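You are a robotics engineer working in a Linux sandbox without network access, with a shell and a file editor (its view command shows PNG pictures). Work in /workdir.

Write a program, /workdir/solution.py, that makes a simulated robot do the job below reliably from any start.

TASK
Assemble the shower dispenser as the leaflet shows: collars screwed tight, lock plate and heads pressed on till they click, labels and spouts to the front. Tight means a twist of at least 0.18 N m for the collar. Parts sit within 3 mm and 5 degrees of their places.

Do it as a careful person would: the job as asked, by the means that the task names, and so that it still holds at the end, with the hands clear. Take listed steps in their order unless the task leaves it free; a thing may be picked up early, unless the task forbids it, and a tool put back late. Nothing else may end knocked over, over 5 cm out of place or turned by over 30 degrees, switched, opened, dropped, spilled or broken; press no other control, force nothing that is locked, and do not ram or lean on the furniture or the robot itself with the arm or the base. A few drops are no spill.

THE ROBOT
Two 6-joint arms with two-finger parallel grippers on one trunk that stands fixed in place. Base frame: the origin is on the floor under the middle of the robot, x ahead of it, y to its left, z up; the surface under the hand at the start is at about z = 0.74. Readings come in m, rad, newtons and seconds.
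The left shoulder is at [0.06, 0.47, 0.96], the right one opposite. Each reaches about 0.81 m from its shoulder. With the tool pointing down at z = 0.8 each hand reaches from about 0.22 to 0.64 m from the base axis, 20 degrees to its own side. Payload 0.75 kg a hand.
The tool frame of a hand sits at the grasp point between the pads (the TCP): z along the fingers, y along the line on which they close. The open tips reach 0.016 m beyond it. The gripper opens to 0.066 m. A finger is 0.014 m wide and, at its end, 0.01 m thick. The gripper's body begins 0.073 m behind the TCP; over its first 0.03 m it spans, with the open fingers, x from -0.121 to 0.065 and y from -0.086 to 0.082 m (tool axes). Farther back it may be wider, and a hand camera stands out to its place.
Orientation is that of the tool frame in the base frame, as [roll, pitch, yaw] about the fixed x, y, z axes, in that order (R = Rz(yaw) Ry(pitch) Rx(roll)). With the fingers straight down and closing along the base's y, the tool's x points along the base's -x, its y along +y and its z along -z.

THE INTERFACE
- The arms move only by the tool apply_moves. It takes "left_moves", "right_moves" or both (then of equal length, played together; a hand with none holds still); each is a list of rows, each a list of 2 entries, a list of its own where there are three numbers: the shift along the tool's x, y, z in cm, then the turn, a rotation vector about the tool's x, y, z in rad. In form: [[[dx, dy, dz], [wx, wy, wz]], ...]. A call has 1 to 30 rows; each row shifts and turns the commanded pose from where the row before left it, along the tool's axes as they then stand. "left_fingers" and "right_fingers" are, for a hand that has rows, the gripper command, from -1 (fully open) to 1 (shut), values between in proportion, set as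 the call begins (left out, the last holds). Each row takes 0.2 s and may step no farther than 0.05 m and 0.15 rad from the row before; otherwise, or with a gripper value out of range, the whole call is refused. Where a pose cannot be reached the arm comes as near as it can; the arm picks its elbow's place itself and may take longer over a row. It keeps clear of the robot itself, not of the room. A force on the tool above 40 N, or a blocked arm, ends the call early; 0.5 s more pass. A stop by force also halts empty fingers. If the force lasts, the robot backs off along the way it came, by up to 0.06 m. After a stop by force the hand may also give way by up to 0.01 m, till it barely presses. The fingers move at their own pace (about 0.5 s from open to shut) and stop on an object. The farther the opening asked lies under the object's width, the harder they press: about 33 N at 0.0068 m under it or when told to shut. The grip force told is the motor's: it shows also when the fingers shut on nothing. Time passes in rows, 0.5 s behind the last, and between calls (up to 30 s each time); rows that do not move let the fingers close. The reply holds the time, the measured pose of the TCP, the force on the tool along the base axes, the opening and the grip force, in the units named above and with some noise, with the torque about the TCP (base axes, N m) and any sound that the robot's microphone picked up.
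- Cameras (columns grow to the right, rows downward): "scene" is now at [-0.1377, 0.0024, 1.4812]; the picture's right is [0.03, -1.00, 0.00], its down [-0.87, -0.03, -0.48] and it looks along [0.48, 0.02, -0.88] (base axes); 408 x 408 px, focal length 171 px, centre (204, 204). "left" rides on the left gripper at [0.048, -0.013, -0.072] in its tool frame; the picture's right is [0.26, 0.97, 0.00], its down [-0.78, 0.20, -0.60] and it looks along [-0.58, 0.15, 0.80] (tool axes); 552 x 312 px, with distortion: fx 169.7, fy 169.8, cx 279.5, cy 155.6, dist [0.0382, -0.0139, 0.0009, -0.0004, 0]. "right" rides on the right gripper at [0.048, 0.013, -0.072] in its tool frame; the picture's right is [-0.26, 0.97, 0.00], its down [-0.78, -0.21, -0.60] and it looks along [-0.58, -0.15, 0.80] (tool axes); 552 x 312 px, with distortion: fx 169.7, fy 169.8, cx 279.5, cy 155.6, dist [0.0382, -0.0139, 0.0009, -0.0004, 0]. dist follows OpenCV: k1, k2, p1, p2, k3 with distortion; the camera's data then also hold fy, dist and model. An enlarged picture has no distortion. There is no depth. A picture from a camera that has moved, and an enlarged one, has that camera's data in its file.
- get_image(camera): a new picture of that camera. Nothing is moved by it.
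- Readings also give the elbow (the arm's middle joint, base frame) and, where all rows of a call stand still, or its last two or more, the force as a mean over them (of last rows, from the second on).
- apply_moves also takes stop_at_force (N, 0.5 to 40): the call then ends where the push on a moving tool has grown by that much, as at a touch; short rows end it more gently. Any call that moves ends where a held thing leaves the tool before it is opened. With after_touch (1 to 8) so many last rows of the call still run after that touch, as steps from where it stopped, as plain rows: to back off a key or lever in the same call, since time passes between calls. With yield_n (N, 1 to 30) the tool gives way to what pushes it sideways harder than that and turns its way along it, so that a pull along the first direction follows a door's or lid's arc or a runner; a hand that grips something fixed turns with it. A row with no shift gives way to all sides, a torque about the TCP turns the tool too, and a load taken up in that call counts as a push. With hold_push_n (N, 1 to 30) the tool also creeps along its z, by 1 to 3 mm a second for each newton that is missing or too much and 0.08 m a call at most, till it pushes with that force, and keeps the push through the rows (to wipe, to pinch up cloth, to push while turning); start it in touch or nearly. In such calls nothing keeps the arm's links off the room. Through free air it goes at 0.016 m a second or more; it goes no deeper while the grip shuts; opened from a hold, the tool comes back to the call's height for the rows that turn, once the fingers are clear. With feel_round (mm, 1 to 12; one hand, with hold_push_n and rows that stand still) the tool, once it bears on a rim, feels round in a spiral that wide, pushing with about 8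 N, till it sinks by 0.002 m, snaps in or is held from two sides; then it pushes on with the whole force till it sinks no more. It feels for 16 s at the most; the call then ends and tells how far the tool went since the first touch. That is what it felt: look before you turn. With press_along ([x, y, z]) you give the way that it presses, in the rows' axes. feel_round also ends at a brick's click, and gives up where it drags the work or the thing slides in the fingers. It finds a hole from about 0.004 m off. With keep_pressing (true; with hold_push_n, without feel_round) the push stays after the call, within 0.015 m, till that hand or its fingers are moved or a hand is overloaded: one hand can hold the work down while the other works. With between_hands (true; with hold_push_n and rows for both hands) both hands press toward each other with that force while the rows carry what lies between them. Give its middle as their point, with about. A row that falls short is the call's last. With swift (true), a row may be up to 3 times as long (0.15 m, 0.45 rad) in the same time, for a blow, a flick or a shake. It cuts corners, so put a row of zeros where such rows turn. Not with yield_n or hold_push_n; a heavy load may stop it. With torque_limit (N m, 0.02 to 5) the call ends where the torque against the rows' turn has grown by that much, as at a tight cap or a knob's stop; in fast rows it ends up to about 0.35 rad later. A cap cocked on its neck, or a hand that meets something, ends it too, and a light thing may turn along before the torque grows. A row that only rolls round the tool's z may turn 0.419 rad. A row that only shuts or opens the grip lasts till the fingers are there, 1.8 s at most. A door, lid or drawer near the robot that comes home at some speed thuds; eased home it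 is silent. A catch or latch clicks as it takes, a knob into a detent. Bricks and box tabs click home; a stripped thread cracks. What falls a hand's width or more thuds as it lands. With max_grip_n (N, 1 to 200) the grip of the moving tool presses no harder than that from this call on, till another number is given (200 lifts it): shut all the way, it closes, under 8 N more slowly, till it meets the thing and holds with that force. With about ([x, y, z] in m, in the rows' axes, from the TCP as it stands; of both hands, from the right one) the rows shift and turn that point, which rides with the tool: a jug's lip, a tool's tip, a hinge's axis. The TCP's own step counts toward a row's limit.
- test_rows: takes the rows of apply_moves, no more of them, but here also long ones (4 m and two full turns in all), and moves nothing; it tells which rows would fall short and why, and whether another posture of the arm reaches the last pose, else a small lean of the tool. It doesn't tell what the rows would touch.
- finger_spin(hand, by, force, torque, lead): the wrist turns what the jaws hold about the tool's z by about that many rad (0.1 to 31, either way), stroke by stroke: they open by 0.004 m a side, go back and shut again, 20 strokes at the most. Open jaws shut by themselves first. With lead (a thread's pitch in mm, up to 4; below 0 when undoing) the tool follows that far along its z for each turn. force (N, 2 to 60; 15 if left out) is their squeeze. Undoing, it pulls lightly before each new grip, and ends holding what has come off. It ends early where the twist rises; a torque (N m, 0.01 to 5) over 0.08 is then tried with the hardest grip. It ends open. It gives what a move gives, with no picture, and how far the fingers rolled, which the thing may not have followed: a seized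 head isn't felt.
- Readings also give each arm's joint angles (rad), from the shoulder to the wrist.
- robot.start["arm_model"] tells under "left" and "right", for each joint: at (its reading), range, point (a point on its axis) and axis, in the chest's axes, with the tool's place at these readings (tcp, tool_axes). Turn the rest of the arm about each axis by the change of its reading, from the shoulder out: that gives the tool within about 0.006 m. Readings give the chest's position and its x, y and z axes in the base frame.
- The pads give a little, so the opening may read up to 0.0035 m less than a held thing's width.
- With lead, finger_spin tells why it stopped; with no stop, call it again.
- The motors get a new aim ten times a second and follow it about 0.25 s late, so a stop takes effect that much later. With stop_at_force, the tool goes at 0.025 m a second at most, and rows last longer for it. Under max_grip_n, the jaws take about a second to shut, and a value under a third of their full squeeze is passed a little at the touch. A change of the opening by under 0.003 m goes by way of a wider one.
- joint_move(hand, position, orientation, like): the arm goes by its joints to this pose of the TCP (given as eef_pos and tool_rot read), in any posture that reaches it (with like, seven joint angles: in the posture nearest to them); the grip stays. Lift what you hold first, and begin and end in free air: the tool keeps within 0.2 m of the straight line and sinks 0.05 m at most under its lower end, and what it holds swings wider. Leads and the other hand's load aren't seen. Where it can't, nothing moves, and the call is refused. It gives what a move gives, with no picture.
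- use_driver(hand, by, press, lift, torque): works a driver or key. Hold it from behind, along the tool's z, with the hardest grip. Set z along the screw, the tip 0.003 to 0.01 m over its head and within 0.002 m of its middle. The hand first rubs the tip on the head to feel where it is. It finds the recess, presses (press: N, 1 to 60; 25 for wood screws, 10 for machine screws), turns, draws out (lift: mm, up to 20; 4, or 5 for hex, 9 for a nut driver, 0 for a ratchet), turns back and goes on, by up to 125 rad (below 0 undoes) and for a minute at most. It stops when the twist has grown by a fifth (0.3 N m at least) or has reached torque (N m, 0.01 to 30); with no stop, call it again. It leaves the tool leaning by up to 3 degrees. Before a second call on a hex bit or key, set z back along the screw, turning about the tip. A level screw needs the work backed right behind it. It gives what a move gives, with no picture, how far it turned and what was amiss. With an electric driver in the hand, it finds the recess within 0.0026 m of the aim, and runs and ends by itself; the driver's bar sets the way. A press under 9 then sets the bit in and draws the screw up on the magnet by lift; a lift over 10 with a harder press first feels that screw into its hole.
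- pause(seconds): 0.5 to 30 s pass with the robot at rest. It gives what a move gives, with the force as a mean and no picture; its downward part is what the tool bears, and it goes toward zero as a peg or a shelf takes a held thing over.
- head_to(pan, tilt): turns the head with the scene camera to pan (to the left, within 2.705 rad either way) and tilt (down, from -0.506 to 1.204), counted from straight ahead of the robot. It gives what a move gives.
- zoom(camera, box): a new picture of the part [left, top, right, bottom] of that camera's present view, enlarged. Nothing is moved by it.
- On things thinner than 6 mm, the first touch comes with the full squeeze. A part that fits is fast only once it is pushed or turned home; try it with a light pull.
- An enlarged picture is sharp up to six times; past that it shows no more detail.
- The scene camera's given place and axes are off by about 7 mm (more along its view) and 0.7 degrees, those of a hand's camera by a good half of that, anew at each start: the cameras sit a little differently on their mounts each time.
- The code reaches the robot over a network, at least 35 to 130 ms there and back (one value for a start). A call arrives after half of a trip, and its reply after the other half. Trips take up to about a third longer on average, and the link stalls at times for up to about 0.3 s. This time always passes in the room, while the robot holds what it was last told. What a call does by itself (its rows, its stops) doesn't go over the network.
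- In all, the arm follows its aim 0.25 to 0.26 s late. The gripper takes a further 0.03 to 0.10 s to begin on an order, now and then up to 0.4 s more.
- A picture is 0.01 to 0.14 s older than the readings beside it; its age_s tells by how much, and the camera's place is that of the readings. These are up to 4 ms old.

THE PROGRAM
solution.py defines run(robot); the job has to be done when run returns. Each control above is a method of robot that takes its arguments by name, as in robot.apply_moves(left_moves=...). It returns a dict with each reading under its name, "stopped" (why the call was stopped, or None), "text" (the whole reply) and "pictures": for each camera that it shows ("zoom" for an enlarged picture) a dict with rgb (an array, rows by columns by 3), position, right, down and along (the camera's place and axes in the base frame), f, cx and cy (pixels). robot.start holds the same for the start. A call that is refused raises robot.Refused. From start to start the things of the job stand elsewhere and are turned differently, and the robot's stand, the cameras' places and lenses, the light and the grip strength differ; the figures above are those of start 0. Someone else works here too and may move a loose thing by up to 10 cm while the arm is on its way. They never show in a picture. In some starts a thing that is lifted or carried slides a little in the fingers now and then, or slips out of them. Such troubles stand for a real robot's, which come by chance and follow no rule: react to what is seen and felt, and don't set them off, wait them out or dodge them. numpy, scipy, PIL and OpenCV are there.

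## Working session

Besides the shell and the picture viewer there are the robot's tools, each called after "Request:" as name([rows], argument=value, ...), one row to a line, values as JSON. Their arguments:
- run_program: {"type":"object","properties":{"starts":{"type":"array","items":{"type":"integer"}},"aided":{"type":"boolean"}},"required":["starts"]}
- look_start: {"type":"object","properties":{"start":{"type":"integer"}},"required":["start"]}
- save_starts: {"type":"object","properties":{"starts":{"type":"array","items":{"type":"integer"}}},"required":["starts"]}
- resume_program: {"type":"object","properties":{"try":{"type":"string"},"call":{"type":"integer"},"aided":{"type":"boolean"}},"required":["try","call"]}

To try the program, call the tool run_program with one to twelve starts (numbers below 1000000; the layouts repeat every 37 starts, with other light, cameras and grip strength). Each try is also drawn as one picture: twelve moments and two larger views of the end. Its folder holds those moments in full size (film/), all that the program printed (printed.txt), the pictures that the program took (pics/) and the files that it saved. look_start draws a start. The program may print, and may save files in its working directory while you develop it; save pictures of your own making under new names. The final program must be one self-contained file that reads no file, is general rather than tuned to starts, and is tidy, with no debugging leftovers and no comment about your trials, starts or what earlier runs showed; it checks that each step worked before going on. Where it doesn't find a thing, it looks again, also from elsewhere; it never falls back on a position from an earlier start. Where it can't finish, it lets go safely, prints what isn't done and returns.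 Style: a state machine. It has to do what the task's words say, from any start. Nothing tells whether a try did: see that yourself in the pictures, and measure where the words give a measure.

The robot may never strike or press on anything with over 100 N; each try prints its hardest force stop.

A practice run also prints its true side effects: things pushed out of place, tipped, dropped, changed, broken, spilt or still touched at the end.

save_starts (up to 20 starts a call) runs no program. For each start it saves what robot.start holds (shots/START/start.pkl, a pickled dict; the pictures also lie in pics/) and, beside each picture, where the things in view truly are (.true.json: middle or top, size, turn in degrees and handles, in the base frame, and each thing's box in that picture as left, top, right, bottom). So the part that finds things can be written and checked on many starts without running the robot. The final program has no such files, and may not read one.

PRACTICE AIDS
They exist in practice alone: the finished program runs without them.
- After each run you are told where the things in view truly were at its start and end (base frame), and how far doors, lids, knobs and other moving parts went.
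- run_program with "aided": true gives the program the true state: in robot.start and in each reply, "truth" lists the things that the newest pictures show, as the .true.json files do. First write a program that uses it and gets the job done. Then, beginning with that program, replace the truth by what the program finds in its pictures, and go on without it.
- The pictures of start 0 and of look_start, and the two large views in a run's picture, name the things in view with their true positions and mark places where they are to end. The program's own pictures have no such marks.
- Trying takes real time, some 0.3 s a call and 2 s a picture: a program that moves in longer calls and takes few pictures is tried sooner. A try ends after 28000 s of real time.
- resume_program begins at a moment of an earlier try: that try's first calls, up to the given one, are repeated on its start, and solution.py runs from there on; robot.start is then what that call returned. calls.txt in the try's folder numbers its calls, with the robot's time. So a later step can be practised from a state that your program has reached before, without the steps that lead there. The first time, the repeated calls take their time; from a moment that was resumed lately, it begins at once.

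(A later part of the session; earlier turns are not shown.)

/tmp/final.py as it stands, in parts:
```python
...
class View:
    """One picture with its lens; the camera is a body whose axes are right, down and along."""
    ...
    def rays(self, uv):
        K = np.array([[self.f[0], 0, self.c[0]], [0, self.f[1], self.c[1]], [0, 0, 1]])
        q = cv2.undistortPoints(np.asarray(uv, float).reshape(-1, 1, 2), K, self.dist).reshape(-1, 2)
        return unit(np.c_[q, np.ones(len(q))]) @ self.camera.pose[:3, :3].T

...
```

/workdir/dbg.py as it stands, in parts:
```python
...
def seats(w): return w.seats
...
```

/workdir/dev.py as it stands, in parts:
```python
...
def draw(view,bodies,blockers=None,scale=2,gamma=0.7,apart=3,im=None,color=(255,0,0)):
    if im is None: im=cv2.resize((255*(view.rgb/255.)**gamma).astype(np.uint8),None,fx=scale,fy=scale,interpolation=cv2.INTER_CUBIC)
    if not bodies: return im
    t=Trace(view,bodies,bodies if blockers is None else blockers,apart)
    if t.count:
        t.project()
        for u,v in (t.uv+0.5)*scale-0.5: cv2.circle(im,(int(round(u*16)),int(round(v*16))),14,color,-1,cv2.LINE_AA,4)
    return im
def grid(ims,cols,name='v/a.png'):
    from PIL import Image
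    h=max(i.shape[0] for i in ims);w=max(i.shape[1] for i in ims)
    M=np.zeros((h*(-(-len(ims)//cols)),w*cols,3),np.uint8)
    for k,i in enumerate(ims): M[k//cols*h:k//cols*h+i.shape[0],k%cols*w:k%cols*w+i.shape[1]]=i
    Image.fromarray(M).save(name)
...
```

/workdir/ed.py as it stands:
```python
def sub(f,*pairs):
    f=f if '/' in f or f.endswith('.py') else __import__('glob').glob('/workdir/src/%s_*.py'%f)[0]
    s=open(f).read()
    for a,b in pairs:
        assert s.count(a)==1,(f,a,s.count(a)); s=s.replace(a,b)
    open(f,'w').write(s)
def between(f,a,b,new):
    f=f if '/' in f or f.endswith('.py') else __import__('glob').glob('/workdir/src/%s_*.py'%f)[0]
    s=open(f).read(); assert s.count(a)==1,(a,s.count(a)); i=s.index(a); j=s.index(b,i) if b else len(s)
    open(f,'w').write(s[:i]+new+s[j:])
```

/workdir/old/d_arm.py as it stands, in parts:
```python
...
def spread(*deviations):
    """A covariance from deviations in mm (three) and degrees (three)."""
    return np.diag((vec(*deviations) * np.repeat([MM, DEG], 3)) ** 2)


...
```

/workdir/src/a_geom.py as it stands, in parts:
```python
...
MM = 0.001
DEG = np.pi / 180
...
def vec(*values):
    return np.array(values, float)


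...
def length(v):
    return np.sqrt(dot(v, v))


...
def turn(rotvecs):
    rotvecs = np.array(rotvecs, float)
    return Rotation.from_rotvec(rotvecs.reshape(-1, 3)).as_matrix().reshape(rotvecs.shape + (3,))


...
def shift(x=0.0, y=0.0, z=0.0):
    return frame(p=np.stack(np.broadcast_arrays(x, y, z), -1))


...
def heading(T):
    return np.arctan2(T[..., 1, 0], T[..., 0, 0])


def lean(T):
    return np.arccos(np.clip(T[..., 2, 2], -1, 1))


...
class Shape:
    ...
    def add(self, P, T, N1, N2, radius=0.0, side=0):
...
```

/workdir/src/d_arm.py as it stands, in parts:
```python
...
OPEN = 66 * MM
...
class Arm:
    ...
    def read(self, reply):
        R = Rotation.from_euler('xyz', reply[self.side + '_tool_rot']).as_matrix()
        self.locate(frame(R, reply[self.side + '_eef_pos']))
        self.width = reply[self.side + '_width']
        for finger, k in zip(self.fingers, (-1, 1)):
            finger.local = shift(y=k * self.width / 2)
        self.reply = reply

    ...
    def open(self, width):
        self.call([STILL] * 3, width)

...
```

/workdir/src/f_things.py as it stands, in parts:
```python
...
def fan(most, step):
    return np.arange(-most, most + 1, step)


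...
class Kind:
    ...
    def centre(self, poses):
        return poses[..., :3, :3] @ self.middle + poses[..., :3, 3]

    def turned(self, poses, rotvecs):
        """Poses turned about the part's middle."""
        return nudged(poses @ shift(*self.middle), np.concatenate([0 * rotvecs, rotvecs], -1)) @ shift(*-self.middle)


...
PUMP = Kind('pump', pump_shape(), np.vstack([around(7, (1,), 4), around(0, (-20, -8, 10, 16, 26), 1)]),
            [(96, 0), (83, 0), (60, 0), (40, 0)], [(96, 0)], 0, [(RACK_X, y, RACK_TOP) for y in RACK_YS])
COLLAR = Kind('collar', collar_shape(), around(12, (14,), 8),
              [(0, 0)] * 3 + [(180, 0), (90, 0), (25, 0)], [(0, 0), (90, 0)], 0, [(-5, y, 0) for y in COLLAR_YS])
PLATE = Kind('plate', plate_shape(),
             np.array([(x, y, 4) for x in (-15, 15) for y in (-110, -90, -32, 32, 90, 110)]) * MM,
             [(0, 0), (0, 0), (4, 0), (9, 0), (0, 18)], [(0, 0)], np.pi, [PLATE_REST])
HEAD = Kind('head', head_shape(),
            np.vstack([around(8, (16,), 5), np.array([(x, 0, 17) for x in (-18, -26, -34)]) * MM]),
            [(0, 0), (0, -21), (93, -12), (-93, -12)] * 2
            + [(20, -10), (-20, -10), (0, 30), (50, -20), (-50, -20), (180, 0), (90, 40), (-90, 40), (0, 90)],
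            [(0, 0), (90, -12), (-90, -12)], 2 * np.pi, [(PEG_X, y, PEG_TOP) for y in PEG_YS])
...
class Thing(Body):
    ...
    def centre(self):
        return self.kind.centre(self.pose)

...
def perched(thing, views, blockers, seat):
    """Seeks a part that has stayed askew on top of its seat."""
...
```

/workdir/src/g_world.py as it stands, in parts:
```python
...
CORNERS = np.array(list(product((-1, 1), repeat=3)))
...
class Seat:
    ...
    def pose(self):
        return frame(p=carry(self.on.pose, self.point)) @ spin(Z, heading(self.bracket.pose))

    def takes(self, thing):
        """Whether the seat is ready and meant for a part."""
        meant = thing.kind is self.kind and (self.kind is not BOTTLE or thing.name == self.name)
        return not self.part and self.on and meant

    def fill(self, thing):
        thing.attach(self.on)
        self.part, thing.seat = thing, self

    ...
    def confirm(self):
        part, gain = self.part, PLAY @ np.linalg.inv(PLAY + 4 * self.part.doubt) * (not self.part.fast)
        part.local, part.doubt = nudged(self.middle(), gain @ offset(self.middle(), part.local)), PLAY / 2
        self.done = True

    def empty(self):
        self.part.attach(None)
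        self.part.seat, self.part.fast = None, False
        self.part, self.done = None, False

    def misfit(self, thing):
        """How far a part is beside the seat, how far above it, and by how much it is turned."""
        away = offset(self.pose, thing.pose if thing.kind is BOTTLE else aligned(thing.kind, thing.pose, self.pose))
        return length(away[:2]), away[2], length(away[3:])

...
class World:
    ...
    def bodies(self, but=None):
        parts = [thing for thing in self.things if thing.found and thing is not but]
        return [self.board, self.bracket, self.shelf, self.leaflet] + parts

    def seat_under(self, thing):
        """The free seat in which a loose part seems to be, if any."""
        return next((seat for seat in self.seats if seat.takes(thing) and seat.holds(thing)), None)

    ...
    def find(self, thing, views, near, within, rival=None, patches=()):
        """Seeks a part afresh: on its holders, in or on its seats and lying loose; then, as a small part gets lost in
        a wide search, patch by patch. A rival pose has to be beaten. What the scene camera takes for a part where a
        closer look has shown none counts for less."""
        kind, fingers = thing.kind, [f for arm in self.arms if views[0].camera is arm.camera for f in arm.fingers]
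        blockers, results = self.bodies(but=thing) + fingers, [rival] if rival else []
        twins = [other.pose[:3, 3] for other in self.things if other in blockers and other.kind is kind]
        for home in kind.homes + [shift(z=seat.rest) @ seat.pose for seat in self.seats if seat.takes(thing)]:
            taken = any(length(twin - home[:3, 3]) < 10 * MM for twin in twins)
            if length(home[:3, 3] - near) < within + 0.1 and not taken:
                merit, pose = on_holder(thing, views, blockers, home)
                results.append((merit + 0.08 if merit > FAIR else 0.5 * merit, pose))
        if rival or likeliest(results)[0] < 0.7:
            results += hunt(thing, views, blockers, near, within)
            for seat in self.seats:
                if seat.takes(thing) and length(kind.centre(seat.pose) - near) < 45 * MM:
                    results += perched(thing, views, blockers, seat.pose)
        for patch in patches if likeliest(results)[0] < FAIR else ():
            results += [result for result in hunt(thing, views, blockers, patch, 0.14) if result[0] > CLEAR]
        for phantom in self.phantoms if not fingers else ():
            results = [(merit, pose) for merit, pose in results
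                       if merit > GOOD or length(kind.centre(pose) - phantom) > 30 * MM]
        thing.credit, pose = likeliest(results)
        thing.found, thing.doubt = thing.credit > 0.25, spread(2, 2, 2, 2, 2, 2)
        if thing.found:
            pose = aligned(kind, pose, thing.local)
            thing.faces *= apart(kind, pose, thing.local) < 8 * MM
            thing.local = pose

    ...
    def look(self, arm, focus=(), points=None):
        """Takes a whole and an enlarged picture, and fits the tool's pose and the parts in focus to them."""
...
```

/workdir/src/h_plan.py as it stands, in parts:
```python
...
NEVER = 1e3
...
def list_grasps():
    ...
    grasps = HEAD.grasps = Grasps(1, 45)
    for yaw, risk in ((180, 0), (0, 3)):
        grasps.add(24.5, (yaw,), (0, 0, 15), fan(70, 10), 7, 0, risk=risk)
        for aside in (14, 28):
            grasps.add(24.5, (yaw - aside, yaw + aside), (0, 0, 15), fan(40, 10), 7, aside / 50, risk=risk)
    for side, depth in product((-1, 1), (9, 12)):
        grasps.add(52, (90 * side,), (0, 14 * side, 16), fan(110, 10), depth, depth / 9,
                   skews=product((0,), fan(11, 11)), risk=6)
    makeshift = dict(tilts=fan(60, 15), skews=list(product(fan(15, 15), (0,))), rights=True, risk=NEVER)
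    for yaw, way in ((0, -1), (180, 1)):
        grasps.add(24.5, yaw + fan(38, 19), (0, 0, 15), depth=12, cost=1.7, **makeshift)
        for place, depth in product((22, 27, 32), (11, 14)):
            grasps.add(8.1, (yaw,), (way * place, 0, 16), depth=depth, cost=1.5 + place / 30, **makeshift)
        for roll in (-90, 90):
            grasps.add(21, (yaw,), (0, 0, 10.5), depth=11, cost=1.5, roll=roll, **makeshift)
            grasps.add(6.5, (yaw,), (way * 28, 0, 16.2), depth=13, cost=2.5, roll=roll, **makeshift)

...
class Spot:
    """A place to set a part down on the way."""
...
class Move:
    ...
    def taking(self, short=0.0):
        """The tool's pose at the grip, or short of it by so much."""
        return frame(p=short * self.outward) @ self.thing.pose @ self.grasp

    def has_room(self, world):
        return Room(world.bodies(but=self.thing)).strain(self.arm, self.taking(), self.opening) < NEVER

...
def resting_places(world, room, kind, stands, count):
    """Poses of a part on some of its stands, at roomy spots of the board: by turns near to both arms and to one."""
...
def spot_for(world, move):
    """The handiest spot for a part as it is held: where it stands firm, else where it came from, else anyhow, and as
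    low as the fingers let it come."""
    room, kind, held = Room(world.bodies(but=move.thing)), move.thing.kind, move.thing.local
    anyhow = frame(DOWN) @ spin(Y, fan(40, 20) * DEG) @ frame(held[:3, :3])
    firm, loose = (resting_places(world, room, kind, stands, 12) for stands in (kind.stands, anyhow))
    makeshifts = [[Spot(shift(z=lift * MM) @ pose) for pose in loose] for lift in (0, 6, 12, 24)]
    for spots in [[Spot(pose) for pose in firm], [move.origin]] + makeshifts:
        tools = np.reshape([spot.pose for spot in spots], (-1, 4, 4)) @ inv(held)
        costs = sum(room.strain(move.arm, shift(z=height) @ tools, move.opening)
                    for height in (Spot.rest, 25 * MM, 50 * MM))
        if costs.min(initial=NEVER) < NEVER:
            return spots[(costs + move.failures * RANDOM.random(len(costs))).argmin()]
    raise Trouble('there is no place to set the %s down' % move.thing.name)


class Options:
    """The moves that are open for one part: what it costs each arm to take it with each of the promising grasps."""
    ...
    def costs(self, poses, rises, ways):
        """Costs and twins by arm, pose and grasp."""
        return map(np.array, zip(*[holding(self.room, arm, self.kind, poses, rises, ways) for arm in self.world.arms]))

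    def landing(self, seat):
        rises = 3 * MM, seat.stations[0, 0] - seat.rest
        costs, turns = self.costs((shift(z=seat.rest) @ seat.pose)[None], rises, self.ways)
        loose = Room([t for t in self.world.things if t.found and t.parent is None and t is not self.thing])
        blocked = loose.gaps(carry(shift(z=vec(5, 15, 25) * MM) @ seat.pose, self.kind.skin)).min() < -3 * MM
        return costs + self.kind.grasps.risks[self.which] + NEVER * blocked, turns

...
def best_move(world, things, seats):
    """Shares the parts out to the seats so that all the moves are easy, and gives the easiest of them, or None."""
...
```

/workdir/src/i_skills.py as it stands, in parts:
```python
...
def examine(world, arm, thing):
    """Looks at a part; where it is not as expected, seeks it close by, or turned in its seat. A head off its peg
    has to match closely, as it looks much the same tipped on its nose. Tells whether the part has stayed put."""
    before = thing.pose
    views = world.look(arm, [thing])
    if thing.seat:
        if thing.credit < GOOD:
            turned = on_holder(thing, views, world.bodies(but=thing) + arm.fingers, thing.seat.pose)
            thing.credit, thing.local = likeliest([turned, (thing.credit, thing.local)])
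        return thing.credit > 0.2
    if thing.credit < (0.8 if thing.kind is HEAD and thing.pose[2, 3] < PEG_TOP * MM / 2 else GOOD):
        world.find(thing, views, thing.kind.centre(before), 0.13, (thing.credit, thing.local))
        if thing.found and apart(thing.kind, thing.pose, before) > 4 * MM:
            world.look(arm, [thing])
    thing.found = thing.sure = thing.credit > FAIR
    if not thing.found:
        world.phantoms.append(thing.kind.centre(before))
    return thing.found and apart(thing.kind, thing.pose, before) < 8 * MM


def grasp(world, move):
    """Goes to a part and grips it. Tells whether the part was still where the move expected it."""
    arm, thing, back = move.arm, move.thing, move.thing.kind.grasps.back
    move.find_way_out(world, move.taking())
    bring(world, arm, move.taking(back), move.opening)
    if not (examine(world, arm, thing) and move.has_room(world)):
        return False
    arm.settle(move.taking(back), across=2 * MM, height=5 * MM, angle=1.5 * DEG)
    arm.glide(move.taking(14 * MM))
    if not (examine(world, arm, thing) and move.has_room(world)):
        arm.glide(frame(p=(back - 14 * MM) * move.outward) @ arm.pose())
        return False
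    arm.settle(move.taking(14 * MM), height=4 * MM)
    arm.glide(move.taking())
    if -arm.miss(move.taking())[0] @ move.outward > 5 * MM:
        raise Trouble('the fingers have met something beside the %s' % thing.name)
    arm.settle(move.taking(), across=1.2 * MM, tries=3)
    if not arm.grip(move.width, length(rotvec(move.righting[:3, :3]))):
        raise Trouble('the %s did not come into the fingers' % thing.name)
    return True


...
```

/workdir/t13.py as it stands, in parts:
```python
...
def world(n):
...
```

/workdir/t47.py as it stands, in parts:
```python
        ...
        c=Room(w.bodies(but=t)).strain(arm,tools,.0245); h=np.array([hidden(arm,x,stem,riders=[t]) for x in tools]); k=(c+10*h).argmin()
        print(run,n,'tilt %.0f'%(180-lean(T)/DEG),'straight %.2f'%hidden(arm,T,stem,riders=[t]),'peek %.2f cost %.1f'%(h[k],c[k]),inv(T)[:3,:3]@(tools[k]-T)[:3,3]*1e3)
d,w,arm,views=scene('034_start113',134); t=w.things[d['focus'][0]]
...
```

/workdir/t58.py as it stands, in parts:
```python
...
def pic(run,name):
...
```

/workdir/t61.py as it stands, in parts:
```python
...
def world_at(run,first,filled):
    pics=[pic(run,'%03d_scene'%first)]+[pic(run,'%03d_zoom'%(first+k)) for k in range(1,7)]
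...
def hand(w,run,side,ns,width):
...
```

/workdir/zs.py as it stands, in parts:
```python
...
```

View /workdir/v/a.png

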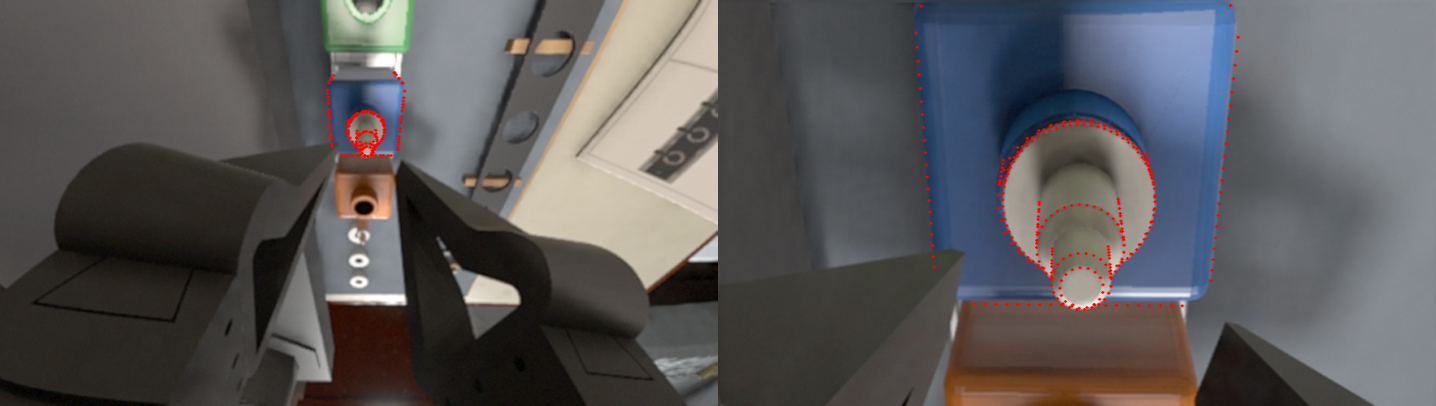

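View /workdir/v/b.png

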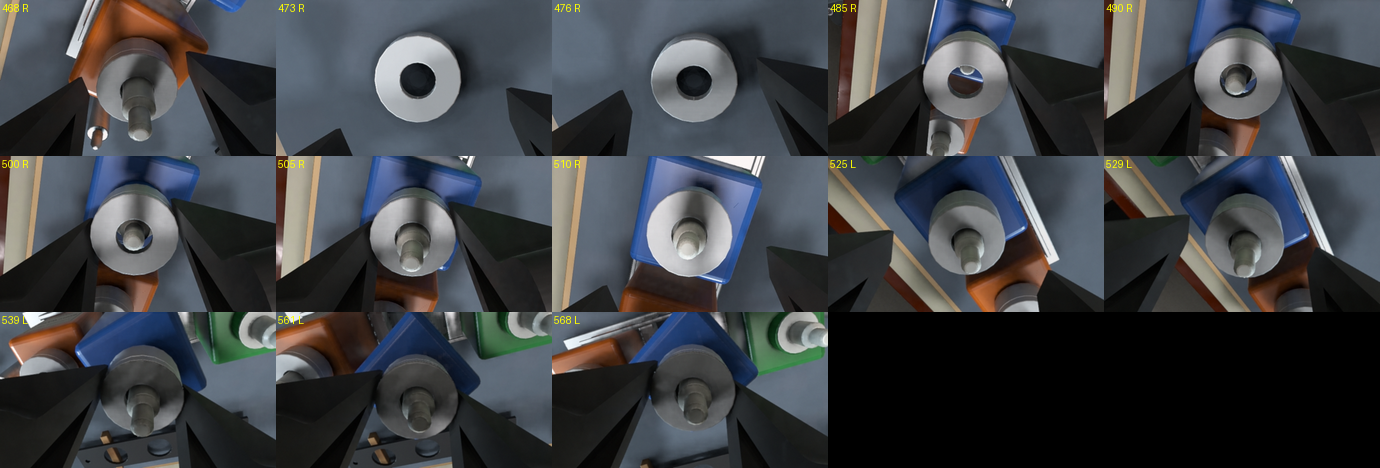

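```bash
cd /workdir; cat > t62.py <<'E'
exec(open("t61.py").read().split("\nif __name__")[0])
run='043_start2062'
w,views=world_at(run,514,6)
seat=w.steps[2][2]; t=next(t for t in w.things if t.kind is COLLAR); t.local=seat.pose; t.found=t.sure=t.fast=True; seat.fill(t); seat.confirm()
t=next(t for t in w.things if t.kind is COLLAR and not t.seat); seat=w.steps[2][1]; ims=[]
for side,n in (('right',509),('left',524),('left',528)):
    arm=hand(w,run,side,(n,),49*MM); t.found=False
    w.look(arm); w.look(arm,[seat.on]); 
    for z in (4,8,12,16):
        t.local=shift(z=z*MM)@seat.pose; t.found=t.sure=True; t.doubt=spread(1,1,1.5,1,1,1)
        hv=w.look(arm,[t]); hv=w.look(arm,[t]); print(n,z,'credit %.2f'%t.credit, np.array(seat.misfit(t))*vec(1e3,1e3,1/DEG))
        if z==8: ims.append(draw(hv[1],[t,seat.on,w.steps[1][1].part],w.bodies()+arm.fingers,scale=1.25))
    bl=w.bodies(but=t)+arm.fingers
    for m,p in perched(t,hv,bl,seat.pose):
        t.local=p; print('   perched %.2f'%m,np.array(seat.misfit(t))*vec(1e3,1e3,1/DEG))
grid(ims,2)
E
python t62.py; sed -n 470,500p runs/043_start2062/calls.txt | cut -c1-100 | tr '\n' ';'; cat src/d_arm.py | sed -n 1,224p
```

```text
509 4 credit 0.79 [0.5  8.62 0.37]
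509 8 credit 0.78 [1.23 8.66 6.22]
509 12 credit 0.79 [1.88 8.33 8.81]
509 16 credit 0.78 [0.97 8.82 5.12]
   perched 0.69 [1.88 8.63 8.88]
   perched 0.71 [1.22 8.61 6.38]
   perched 0.69 [ 3.89  9.22 18.41]
   perched 0.69 [ 2.34  8.5  10.78]
524 4 credit 0.82 [0.69 8.3  0.31]
524 8 credit 0.82 [0.76 8.48 0.28]
524 12 credit 0.82 [0.79 8.58 0.29]
524 16 credit 0.82 [0.77 8.51 0.29]
   perched 0.75 [0.85 8.63 0.26]
   perched 0.75 [0.91 8.83 0.24]
   perched 0.32 [ 7.9   8.78 35.48]
   perched 0.75 [0.89 8.73 0.4 ]
528 4 credit 0.66 [0.7  7.53 0.44]
528 8 credit 0.66 [0.69 7.67 0.49]
528 12 credit 0.65 [0.71 7.81 0.54]
528 16 credit 0.65 [0.68 7.7  0.56]
   perched 0.60 [0.68 7.79 0.5 ]
   perched 0.60 [0.68 8.13 0.5 ]
   perched 0.59 [0.69 7.91 0.26]
470 522.7 s get_image;471 522.8 s zoom;472 522.9 s zoom;473 523.0 s zoom;474 523.1 s zoom;475 523.1 s zoom;476 523.2 s zoom;477 529.1 s apply_moves;478 531.7 s apply_moves;479 534.1 s apply_moves;480 534.1 s get_image;481 534.3 s zoom;482 535.3 s apply_moves;483 536.9 s apply_moves;484 537.0 s get_image;485 537.1 s zoom;486 538.3 s apply_moves;487 539.0 s apply_moves;488 539.8 s apply_moves;489 541.0 s apply_moves;490 542.6 s apply_moves;491 544.7 s apply_moves;492 547.5 s apply_moves;493 549.8 s apply_moves;494 549.9 s get_image;495 550.1 s zoom;496 551.2 s apply_moves;497 552.0 s apply_moves;498 552.8 s apply_moves;499 553.6 s apply_moves;500 555.1 s apply_moves;# ---------------------------------------------------------------- one arm: where it truly is, and how to move it

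STILL = [[0.0, 0.0, 0.0], [0.0, 0.0, 0.0]]
OPEN = 66 * MM
STIFFNESS = vec(260, 260, 260, 60, 80, 20)


class Trouble(Exception):
    """A step did not work out."""


class Drift:
    """How far the tool lies from where the motors read it: a Gaussian process over the arm's postures, made of
    offsets of the mount, the joints and the tool, of sag, and of a local rest."""

    SIZES = np.r_[[9 * MM] * 3, [0.7 * DEG] * 3, [0.5 * DEG] * 6, [3 * MM] * 3, [2.5 * DEG] * 3, [1.5 * DEG] * 3]
    LOCAL = spread(1.5, 1.5, 1.5, 0.5, 0.5, 0.5)

    def __init__(self):
        self.postures, self.errors, self.noise = np.zeros((0, 6)), np.zeros((0, 6)), []
        self.basis, self.weights, self.precision = np.zeros((0, len(self.SIZES))), np.zeros(0), np.zeros((0, 0))

    def terms(self, q):
        T, places, axes = forward(q)
        R, p = T[..., :3, :3], T[..., :3, 3]
        eye, zero = np.broadcast_to(np.eye(3), R.shape), np.zeros(R.shape)
        joints = np.concatenate([np.cross(axes, p[..., None, :] - places), axes], -1)
        Rt = np.swapaxes(R, -1, -2)
        rows = [np.concatenate([eye, zero], -1), np.concatenate([np.cross(eye, p[..., None, :]), eye], -1), joints,
                np.concatenate([Rt, zero], -1), np.concatenate([zero, Rt], -1),
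                joints[..., [1, 2, 4], :] * joints[..., [1, 2, 4], 2:3]]
        return np.swapaxes(np.concatenate(rows, -2), -1, -2) * self.SIZES

    def kinship(self, q):
        return np.exp(-length((q[..., None, :] - self.postures) * vec(1, 1, 1, 0.6, 0.6, 0.4)) / 0.7)

    def learn(self, q, error, noise):
        """The newest sighting is taken at its word, as the things around were placed by it too."""
        self.postures, self.errors = np.vstack([self.postures, q])[-60:], np.vstack([self.errors, error])[-60:]
        self.noise = [older + self.LOCAL * 0.004 for older in self.noise[-59:]] + [noise]
        self.basis = np.vstack(self.terms(self.postures))
        K = self.basis @ self.basis.T + np.kron(self.kinship(self.postures), self.LOCAL)
        K += block_diag(*self.noise[:-1], 0.02 * noise)
        self.precision = np.linalg.inv(K)
        self.weights = self.precision @ self.errors.ravel()

    def mean(self, q):
        return (self.terms(q) @ (self.basis.T @ self.weights)
                + self.kinship(q) @ self.weights.reshape(-1, 6) @ self.LOCAL)

    def doubt(self, q):
        terms = self.terms(q)
        link = terms @ self.basis.T + np.kron(self.kinship(q), self.LOCAL)
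        return terms @ terms.T + 1.02 * self.LOCAL - link @ self.precision @ link.T


class Arm:
    """Poses are those of the real tool in the board's frame; postures are what the motors read."""

    def __init__(self, robot, side):
        self.robot, self.side = robot, side
        self.sign = 1 if side == 'left' else -1
        chest = frame(np.array(robot.start['chest axes']).T, robot.start['chest position'])
        self.shoulder = shift(*carry(chest, robot.start['arm_model'][side]['point'][1]))
        self.mount = self.shoulder
        self.parking = backward(frame(turn(self.sign * 20 * DEG * Z) @ DOWN, (0.14, self.sign * 0.11, 0.16)))[0]
        self.drift = Drift()
        self.tool = Body()
        self.camera = Body(parent=self.tool)
        self.fingers = [Body(finger_shape(k), parent=self.tool, blur=2 * MM) for k in (-1, 1)]
        self.calibrated, self.attempts, self.mountings = False, 0, []
        self.shut, self.held_width, self.clicks = False, 0.0, 0
        self.read(robot.start)
        self.aim = self.q
        self.camera.local = inv(self.told) @ View(robot.start['pictures'][side], None).told

    def read(self, reply):
        R = Rotation.from_euler('xyz', reply[self.side + '_tool_rot']).as_matrix()
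        self.locate(frame(R, reply[self.side + '_eef_pos']))
        self.width = reply[self.side + '_width']
        for finger, k in zip(self.fingers, (-1, 1)):
            finger.local = shift(y=k * self.width / 2)
        self.reply = reply

    def read_camera(self, told):
        """The camera's place in a picture is a later reading of the tool's pose than that of the last move."""
        self.mountings.append(inv(self.told) @ told)
        first = self.mountings[0]
        self.locate(told @ inv(nudged(first, np.median(offset(first, np.array(self.mountings)), 0))))

    def locate(self, told):
        self.told = told
        self.q = backward(inv(self.shoulder) @ told)[0]
        self.tool.local = self.pose()

    @property
    def parked(self):
        return np.abs(self.q - self.parking).max() < 0.1

    @property
    def twist(self):
        """The torque against a clockwise turn about the fingers' axis."""
        return -self.told[:3, 2] @ self.reply[self.side + '_moment']

    def pose(self, q=None):
        q = self.q if q is None else q
        return self.mount @ nudged(forward(q)[0], self.drift.mean(q))

    def posture(self, T, rounds=3):
        T = inv(self.mount) @ T
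        q, room = backward(T)
        for _ in range(rounds):
            q, room = backward(nudged(T, -self.drift.mean(q)))
        return q, room

    @staticmethod
    def play(q):
        """Half the band in which friction holds each joint still; the shoulder's grows with its load."""
        reach = length(forward(q)[0][:2, 3])
        return vec(1.8, 26 * reach, 6.0, 2.0, 3.2, 2.0) * 1e-3

    def follow(self, path, width=None, touch=False, wait=0, **options):
        """Plays a list of postures. Each joint is aimed beyond its goal by its play, so that it gets there.
        Where the tool may touch something, all that is left of the way is counted as wound up in the joints."""
        aims, start, last, slack = [self.aim], self.q, self.q, self.aim - self.q
        for q in path:
            moves = np.abs(q - last) > 0.8e-3
            slack = np.where(moves, np.sign(q - last) * self.play(q), slack)
            if len(aims) == 1 and len(path) > 1:
                aims.append(last + slack)
            last = np.where(moves, q, last)
            aims.append(last + slack)
        rows = self.rows(aims) + [STILL] * wait
        for i in range(0, len(rows), 30):
            if self.call(rows[i:i + 30], width, **options)['stopped']:
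                return False
        self.aim = aims[-1]
        if not touch:
            play, moved = self.play(self.q), np.abs(self.q - start) > 2.5e-3
            self.aim = self.q + np.where(moved, slack, np.clip(self.aim - self.q, -play, play))
        return True

    @staticmethod
    def rows(aims):
        legs = [np.linspace(a, b, int(np.abs(b - a).max() / 0.5) + 2)[1:] for a, b in zip(aims, aims[1:])]
        rows, poses = [], forward(np.vstack(aims[:1] + legs))[0]
        for A, B in zip(poses, poses[1:]):
            step = offset(np.eye(4), inv(A) @ B)
            n = int(max(length(step[:3]) / 0.049, length(step[3:]) / 0.148)) + 1
            for i in range(n):
                rows.append([(100 / n * turn(-step[3:] * i / n) @ step[:3]).tolist(), (step[3:] / n).tolist()])
        return rows

    def call(self, rows, width=None, **options):
        options[self.side + '_moves'] = rows
        if width is not None:
            options[self.side + '_fingers'] = float(np.clip(1 - 2 * width / OPEN, -1, 1))
            self.shut, self.held_width = width == 0, 0.0
        self.read(self.robot.apply_moves(**options))
        heard = self.reply['text'].partition('heard:')[2].partition('\n')[0]
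        self.clicks += 'snap' in heard or 'click' in heard
        if self.reply['stopped']:
            self.aim = self.q
        if self.width < self.held_width - 3.5 * MM:
            self.held_width = self.width
            raise Trouble('the part has slipped in the %s hand' % self.side)
        return self.reply

    def grip(self, width, skew=0.0):
        """Shuts the fingers, and tells whether they hold something of that width, which may yet lie askew."""
        if self.call([STILL] * 4, 0.0, max_grip_n=200)['stopped']:
            self.call([STILL] * 4, 0.0)
        self.held_width = min(self.width, width - 1.5 * MM)
        return -5.5 * MM < self.width - width < (2.5 + 20 * skew) * MM

    def open(self, width):
        self.call([STILL] * 3, width)

    def line(self, goal, step=8 * MM):
        """The postures along a straight way from here to a pose."""
        here = self.pose()
        way = offset(here, goal)
        n = int(max(length(way[:3]) / step, length(way[3:]) / 0.1)) + 1
        return self.posture(nudged(here, way * np.arange(1, n + 1)[:, None] / n))

    def glide(self, goal, **options):
        path, play = self.line(goal)
        if play.min() < -0.05 or np.abs(np.diff(np.vstack([self.q, path]), axis=0)).max() > 0.7:
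            return False
        return self.follow(path, **options)

    def press(self, most):
        """Presses straight down, harder and harder, till something clicks; then eases off. Tells whether it did."""
        clicks, start = self.clicks, self.q
        tool, places, axes = forward(start)
        give = -np.cross(axes, tool[:3, 3] - places)[:, 2] / STIFFNESS
        for force in np.arange(6, most, 4):
            if self.clicks > clicks or length(vec(*self.reply[self.side + '_ft_force'])) > 32:
                break
            if not self.follow([start + force * give], touch=True, wait=1):
                break
        self.call(self.rows([self.aim, self.q]))
        self.aim = self.q
        return self.clicks > clicks

    def feel(self):
        """Feels round for a hole under a held part that bears on its rim."""
        self.call([STILL] * 2, hold_push_n=12, feel_round=4, press_along=(-self.pose()[2, :3]).tolist())
        self.aim = self.q

    def miss(self, goal, point=(0, 0, 0)):
        """What is left to go: the shift of a point that rides with the tool, and the turn."""
        here = self.pose()
        return carry(goal, point) - carry(here, point), offset(here, goal)[3:]

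    def settle(self, goal, point=(0, 0, 0), across=1.0 * MM, height=1.5 * MM, angle=0.8 * DEG, tries=8):
        for _ in range(tries):
            away, askew = self.miss(goal, point)
            if length(away[:2]) < across and abs(away[2]) < height and length(askew) < angle:
                return True
            q, room = self.posture(goal)
            if room < -0.08 or not self.follow([q]):
                return False
        return False
```

View /workdir/v/a.png

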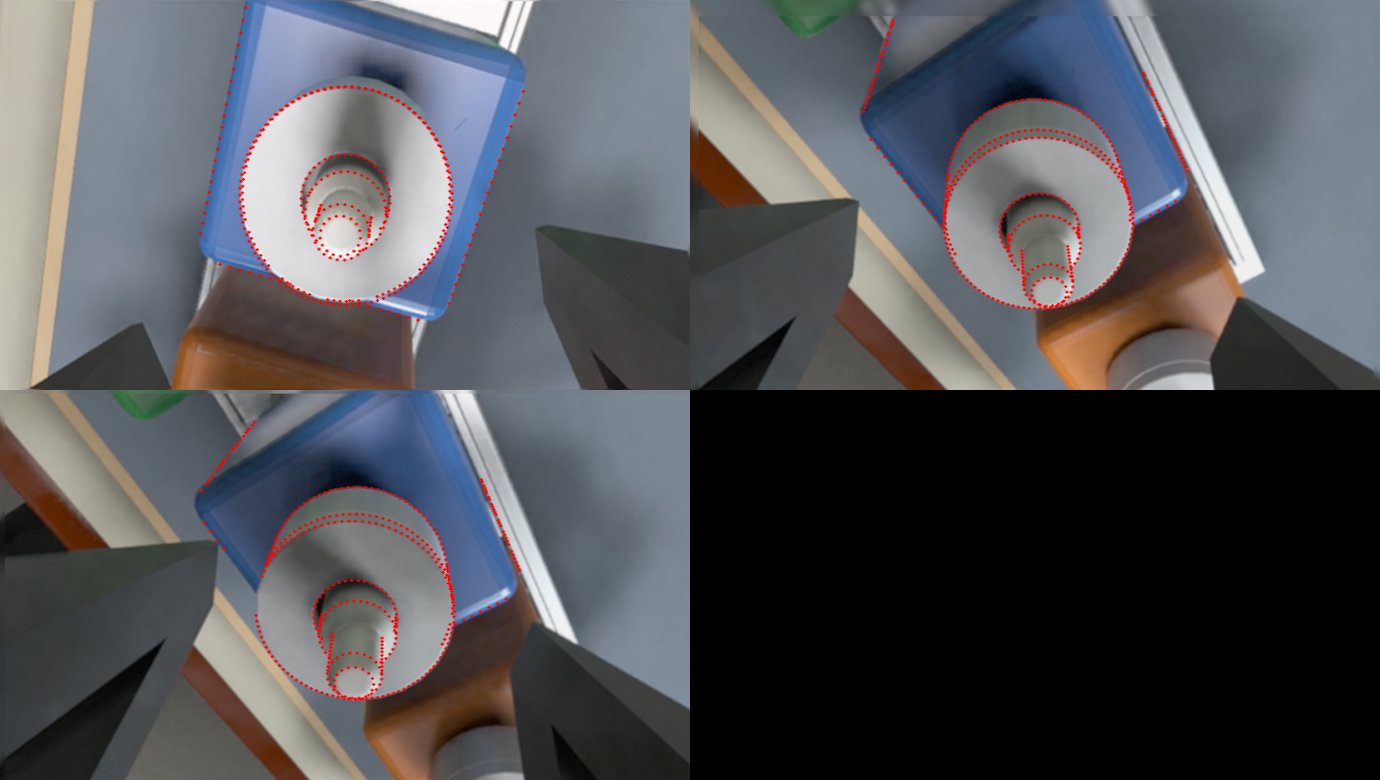

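```bash
cd /workdir; cat > e7.py <<'E'
from ed import *
sub('g',('''    def seat_under(self, thing):''','''    def seats_near(self, thing, point, within=45 * MM):
        return [seat for seat in self.seats
                if seat.takes(thing) and length(thing.kind.centre(seat.pose) - point) < within]

    def seat_under(self, thing):'''),
('''        a wide search, patch by patch. A rival pose has to be beaten. What the scene camera takes for a part where a
        closer look has shown none counts for less."""''',
'''        a wide search, patch by patch. A rival pose has to be beaten. A hand's camera judges only the seat that it is
        aimed at. What the scene camera takes for a part where a closer look has shown none counts for less."""'''),
('''        for home in kind.homes + [shift(z=seat.rest) @ seat.pose for seat in self.seats if seat.takes(thing)]:
''','''        seats = self.seats_near(thing, near) if fingers else self.seats_near(thing, near, np.inf)
        for home in kind.homes + [shift(z=seat.rest) @ seat.pose for seat in seats]:
'''),
('''            for seat in self.seats:
                if seat.takes(thing) and length(kind.centre(seat.pose) - near) < 45 * MM:
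                    results += perched(thing, views, blockers, seat.pose)
''','''            for seat in self.seats_near(thing, near):
                results += perched(thing, views, blockers, seat.pose)
'''))
sub('i',('''    has to match closely, as it looks much the same tipped on its nose. Tells whether the part has stayed put."""''',
'''    has to match closely, as it looks much the same tipped on its nose; and a collar's tilt hardly shows from above,
    so one that seems askew on a neck is sought too. Tells whether the part has stayed put."""'''),
('''    if thing.credit < (0.8 if''','''    askew = thing.kind is COLLAR and world.seats_near(thing, thing.centre) and not world.seat_under(thing)
    if askew or thing.credit < (0.8 if'''),
('''def grasp(world, move):
    """Goes to a part and grips it. Tells whether the part was still where the move expected it."""
''','''def to_be_had(world, move):
    """Looks whether a part is still where the move expects it, with room for the hand, and not in a seat after all."""
    return examine(world, move.arm, move.thing) and move.has_room(world) and not world.seat_under(move.thing)


def grasp(world, move):
    """Goes to a part and grips it. Tells whether the part was to be had."""
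'''),
('''move.opening)
    if not (examine(world, arm, thing) and move.has_room(world)):''','''move.opening)
    if not to_be_had(world, move):'''),
('''14 * MM))
    if not (examine(world, arm, thing) and move.has_room(world)):''','''14 * MM))
    if not to_be_had(world, move):'''))
sub('h',('''    makeshift = dict(''','''    grasps.add(15.5, (60, 90, 120, 240, 270, 300), (0, 0, 4), 180 + fan(60, 15), 12, 1.5, risk=NEVER)
    makeshift = dict('''))
E
python e7.py; cat > t63.py <<'E'
exec(open("t61.py").read().split("\nif __name__")[0])
run='043_start2066'
w,views=world_at(run,351,3)
t=next(t for t in w.things if t.kind is PUMP); seat=w.steps[1][1]
arm=hand(w,run,'left',(318,320),29*MM); w.look(arm); w.look(arm,[seat.on])
for k in range(3):
    t.local=seat.pose; t.found=t.sure=True; t.doubt=spread(1,1,1.5,1,1,1)
    print(examine(w,arm,t),'%.2f'%t.credit,getattr(w.seat_under(t),'name',None))
run='043_start2062'
w,views=world_at(run,514,6)
seat=w.steps[2][2]; t=next(t for t in w.things if t.kind is COLLAR); t.local=seat.pose; t.found=t.sure=t.fast=True; seat.fill(t); seat.confirm()
t=next(t for t in w.things if t.kind is COLLAR and not t.seat); seat=w.steps[2][1]
for side,n in (('right',509),('left',524),('left',528)):
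    arm=hand(w,run,side,(n,),49*MM); t.found=False
    w.look(arm); w.look(arm,[seat.on]); 
    for a in range(4):
        t.local=COLLAR.turned(shift(z=8*MM)@seat.pose,14*DEG*vec(np.cos(a*1.57),np.sin(a*1.57),0)); t.found=t.sure=True; t.doubt=spread(2,2,2,2,2,2)
        print(n,examine(w,arm,t),'%.2f'%t.credit,np.array(seat.misfit(t))*vec(1e3,1e3,1/DEG),getattr(w.seat_under(t),'name',None))
E
python t63.py & cat runs/043_start2063/printed.txt | head; ls runs/043_start2063/pics | grep scene.png | sort -n | tail -8 | tr '\n' ' '; ls runs/043_start2063/pics | grep png | sort -n | tail -70 | tr '\n' ' '; wait
```

```text
Trouble: the head is not to be made out in the fingers.
Trouble: the head is not to be made out in the fingers.
Not done: head on the pump in the green bottle.
000_scene.png 005_scene.png 007_scene.png 009_scene.png 855_scene.png 874_scene.png 857_zoom.png 858_zoom.png 859_zoom.png 860_zoom.png 861_zoom.png 865_right.png 866_zoom.png 868_right.png 869_zoom.png 874_scene.png 875_zoom.png 876_zoom.png 877_zoom.png 878_zoom.png 879_zoom.png 880_zoom.png 884_right.png 885_zoom.png 887_right.png 888_zoom.png 894_right.png 895_zoom.png 896_right.png 897_zoom.png 900_right.png 901_zoom.png 903_right.png 904_zoom.png 913_right.png 914_zoom.png 916_right.png 917_zoom.png 921_right.png 922_zoom.png 927_right.png 928_zoom.png 934_right.png 935_zoom.png 938_right.png 939_zoom.png 943_right.png 944_zoom.png 953_right.png 954_zoom.png 956_right.png 957_zoom.png 959_right.png 960_zoom.png 969_right.png 970_zoom.png 974_right.png 975_zoom.png 983_right.png 984_zoom.png 987_right.png 988_zoom.png 991_right.png 992_zoom.png 994_right.png 995_zoom.png 997_right.png 998_zoom.png 1001_right.png 1002_zoom.png 1005_right.png 1006_zoom.png 1008_right.png 1009_zoom.png 1011_right.png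 1012_zoom.png True 0.59 pump in the blue bottle
True 0.59 pump in the blue bottle
True 0.59 pump in the blue bottle
509 True 0.78 [0.74 8.69 1.41] collar on the blue bottle
509 True 0.72 [1.67 8.37 5.64] collar on the blue bottle
509 True 0.80 [1.9  8.31 8.83] None
509 True 0.72 [1.72 8.2  7.67] collar on the blue bottle
524 True 0.82 [0.82 8.67 0.35] collar on the blue bottle
524 True 0.82 [0.82 8.74 0.32] collar on the blue bottle
524 True 0.80 [0.53 8.63 0.98] collar on the blue bottle
524 True 0.81 [0.85 8.68 1.22] collar on the blue bottle
528 True 0.66 [0.59 7.75 0.56] collar on the blue bottle
528 True 0.66 [0.59 7.8  0.54] collar on the blue bottle
528 True 0.65 [0.58 7.81 0.55] collar on the blue bottle
528 True 0.64 [0.52 8.   1.78] collar on the blue bottle
```

```bash
cd /workdir; python zs.py 043_start2063 820 1012 1 v/b.png; cat > t64.py <<'E'
exec(open("t61.py").read().split("\nif __name__")[0])
run='043_start2063'
w,views=world_at(run,874,12)
for s in w.seats[:12]: print(s.name, end='; ')
s=w.steps[-1]
# heads on blue and orange
h=s[0].part; s[0].empty(); h.found=False; t=h
o=next(x for x in w.things if x.kind is HEAD and not x.seat and x is not t); o.local=s[2].pose; o.found=o.sure=True; s[2].fill(o); s[2].confirm()
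for x in w.things: x.fast=x.kind in (COLLAR,PLATE,HEAD) and x is not t
arm=hand(w,run,'right',(1011,),OPEN)
hv=w.look(arm,points=vec(0.0,-0.2,0.01)[None])
P=pic(run,'1012_zoom'); v=View(P,arm.camera); eye=arm.camera.pose[:3,3]; ray=v.rays(np.array([v.size/2]))[0]; near=eye+ray*(0.01-eye[2])/ray[2]; print(near)
hv=w.look(arm,points=near+CORNERS*0.02)
w.find(t,hv,near,0.13); print('credit %.2f'%t.credit,t.centre*1e3,lean(t.pose)/DEG,heading(t.pose)/DEG)
grid([draw(x,[t],[t]+arm.fingers,scale=1.25) for x in hv],2)
t.found=t.sure=True
for k in range(3):
    t0=time.time(); m=best_move(w,[t],s[:1]); 
    if not m: print('none'); break
    print('cost %.1f'%m.cost,m.arm.side,m.width,getattr(m.seat,'name','stage'),'take z',m.taking()[:3,2],'stand lean',lean(m.seat.pose)/DEG,m.seat.pose[:3,3]*1e3,'place z',(m.seat.pose@m.turn@m.grasp)[:3,2],(m.seat.pose@m.turn@m.grasp)[:3,1],'%.1fs'%(time.time()-t0))
    if isinstance(m.seat,Seat): break
    t.visits.append(m.seat.pose); t.local=m.seat.pose
E
python t64.py
```

```text
34 1012_zoom.png
green bottle; blue bottle; orange bottle; pump in the green bottle; pump in the blue bottle; pump in the orange bottle; collar on the green bottle; collar on the blue bottle; collar on the orange bottle; lock plate; head on the pump in the green bottle; head on the pump in the blue bottle; [-0.02 -0.24  0.01]
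credit 0.47 [ -33.11 -232.5    10.53] 179.4000110907881 -42.95618915691261
none
```

View /workdir/v/b.png

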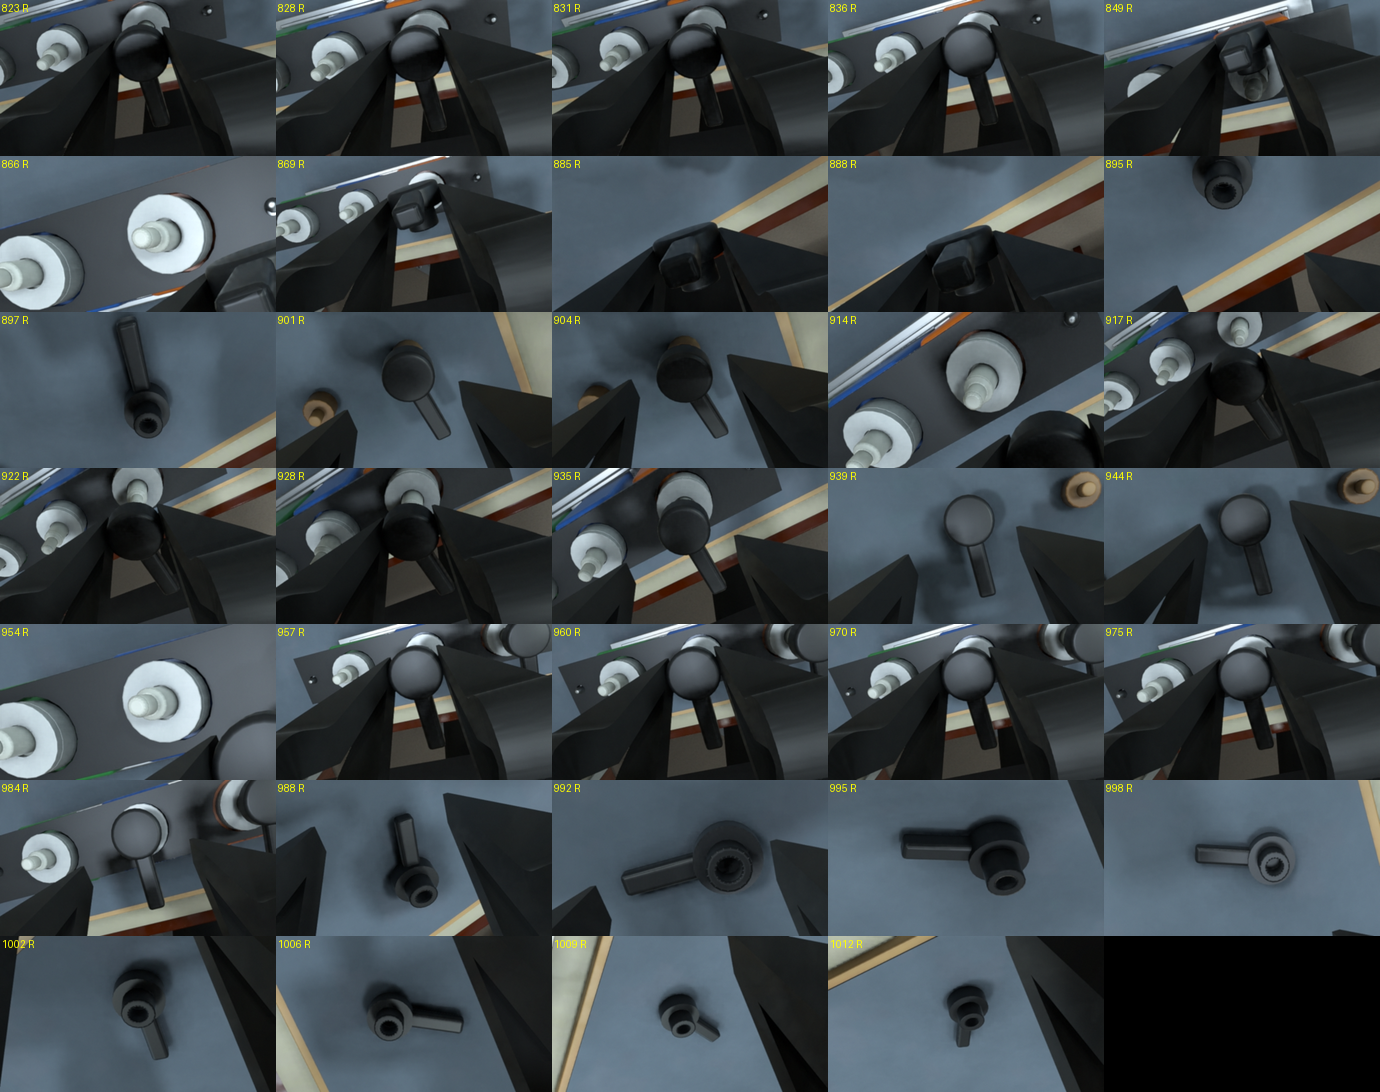

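```bash
cd /workdir; python - <<'E'
s=open('t64.py').read()
s=s[:s.index('for k in range(3):')]+'''
pickle.dump(t.local,open('/tmp/hl.pkl','wb'))
o=Options(w,t); g=HEAD.grasps; sock=np.isclose(g.widths[o.which],15.5*MM)
print(sock.sum(),o.taking[:,0,sock].min(1),o.taking[:,0,~sock].min(1))
stages=resting_places(w,o.room,HEAD,HEAD.stands,6); staying,turns=o.costs(shift(z=Spot.rest)@stages,[30*MM],o.ways)
print(len(stages),staying[:,:,sock].min((1,2)),(staying[:,:,sock]+o.taking[:,:,sock]).min((1,2)))
for j in np.flatnonzero(sock): print(g.taken[o.which[j]][:3,2],g.taken[o.which[j]][:3,1],o.taking[:,0,j],staying[:,:,j].min(1))
onward=o.landing(s[0])[0]; print(onward.min((1,2)),(staying+onward+o.gripping).min((0,2)).min())
'''
open('t65.py','w').write(s)
E
python t65.py
```

```text
green bottle; blue bottle; orange bottle; pump in the green bottle; pump in the blue bottle; pump in the orange bottle; collar on the green bottle; collar on the blue bottle; collar on the orange bottle; lock plate; head on the pump in the green bottle; head on the pump in the blue bottle; [-0.02 -0.24  0.01]
credit 0.47 [ -33.11 -232.5    10.53] 179.4000110907881 -42.95618915691261
15 [1001.5     1.58] [1000. 1000.]
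324 [1000. 1000.] [2001.5  1001.58]
[-0.35 -0.61  0.71] [-0.87  0.5   0.  ] [1001.5     3.47] [1000. 1000.]
[-0.13 -0.22  0.97] [-0.87  0.5   0.  ] [1001.5     2.83] [1000. 1000.]
[-0. -0.  1.] [-0.87  0.5   0.  ] [1001.5     2.73] [1000. 1000.]
[-0. -0.  1.] [-1.  0.  0.] [1001.5    1.8] [1000. 1000.]
[0.   0.26 0.97] [-1.  0.  0.] [1001.5     1.72] [1000. 1000.]
[ 0. -0.  1.] [-0.87 -0.5   0.  ] [1001.5     1.58] [1000. 1000.]
[-0.13  0.22  0.97] [-0.87 -0.5   0.  ] [1001.5     1.82] [1000. 1000.]
[-0.25  0.43  0.87] [-0.87 -0.5   0.  ] [1001.5     2.46] [1000. 1000.]
[0.25 0.43 0.87] [ 0.87 -0.5   0.  ] [1001.5     4.63] [1000. 1000.]
[0.13 0.22 0.97] [ 0.87 -0.5   0.  ] [1001.5     2.22] [1000. 1000.]
[0. 0. 1.] [ 0.87 -0.5   0.  ] [1001.5     1.65] [1000. 1000.]
[-0.35 -0.61  0.71] [ 0.87 -0.5   0.  ] [1001.5     3.31] [1000. 1000.]
[-0.25  0.43  0.87] [0.87 0.5  0.  ] [1001.5     3.68] [1000. 1000.]
[-0.13  0.22  0.97] [0.87 0.5  0.  ] [1001.5     2.65] [1000. 1000.]
[-0.  0.  1.] [0.87 0.5  0.  ] [1001.5     1.72] [1000. 1000.]
[0.  0.3] 0.38231524045991855
```

```bash
cd /workdir; python - <<'E'
from ed import *
sub('h',('''    grasps.add(15.5, (60, 90, 120, 240, 270, 300), (0, 0, 4), 180 + fan(60, 15), 12, 1.5, risk=NEVER)
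''','''    grasps.add(15.5, (78, 102, 258, 282), (0, 0, 4), np.r_[125:150:10, 215:240:10], 12, 1.5, risk=NEVER)
'''))
E
python t65.py; python t64.py
```

```text
green bottle; blue bottle; orange bottle; pump in the green bottle; pump in the blue bottle; pump in the orange bottle; collar on the green bottle; collar on the blue bottle; collar on the orange bottle; lock plate; head on the pump in the green bottle; head on the pump in the blue bottle; [-0.02 -0.24  0.01]
credit 0.47 [ -33.11 -232.5    10.53] 179.4000110907881 -42.95618915691261
green bottle; blue bottle; orange bottle; pump in the green bottle; pump in the blue bottle; pump in the orange bottle; collar on the green bottle; collar on the blue bottle; collar on the orange bottle; lock plate; head on the pump in the green bottle; head on the pump in the blue bottle; [-0.02 -0.24  0.01]
credit 0.47 [ -33.11 -232.5    10.53] 179.4000110907881 -42.95618915691261
noneTraceback (most recent call last):
  File "/workdir/t65.py", line 20, in <module>
    print(sock.sum(),o.taking[:,0,sock].min(1),o.taking[:,0,~sock].min(1))
                     ~~~~~~~~~~~~~~~~~~~~~~^^^
    return umr_minimum(a, axis, None, out, keepdims, initial, where)
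ValueError: zero-size array to reduction operation minimum which has no identity
```

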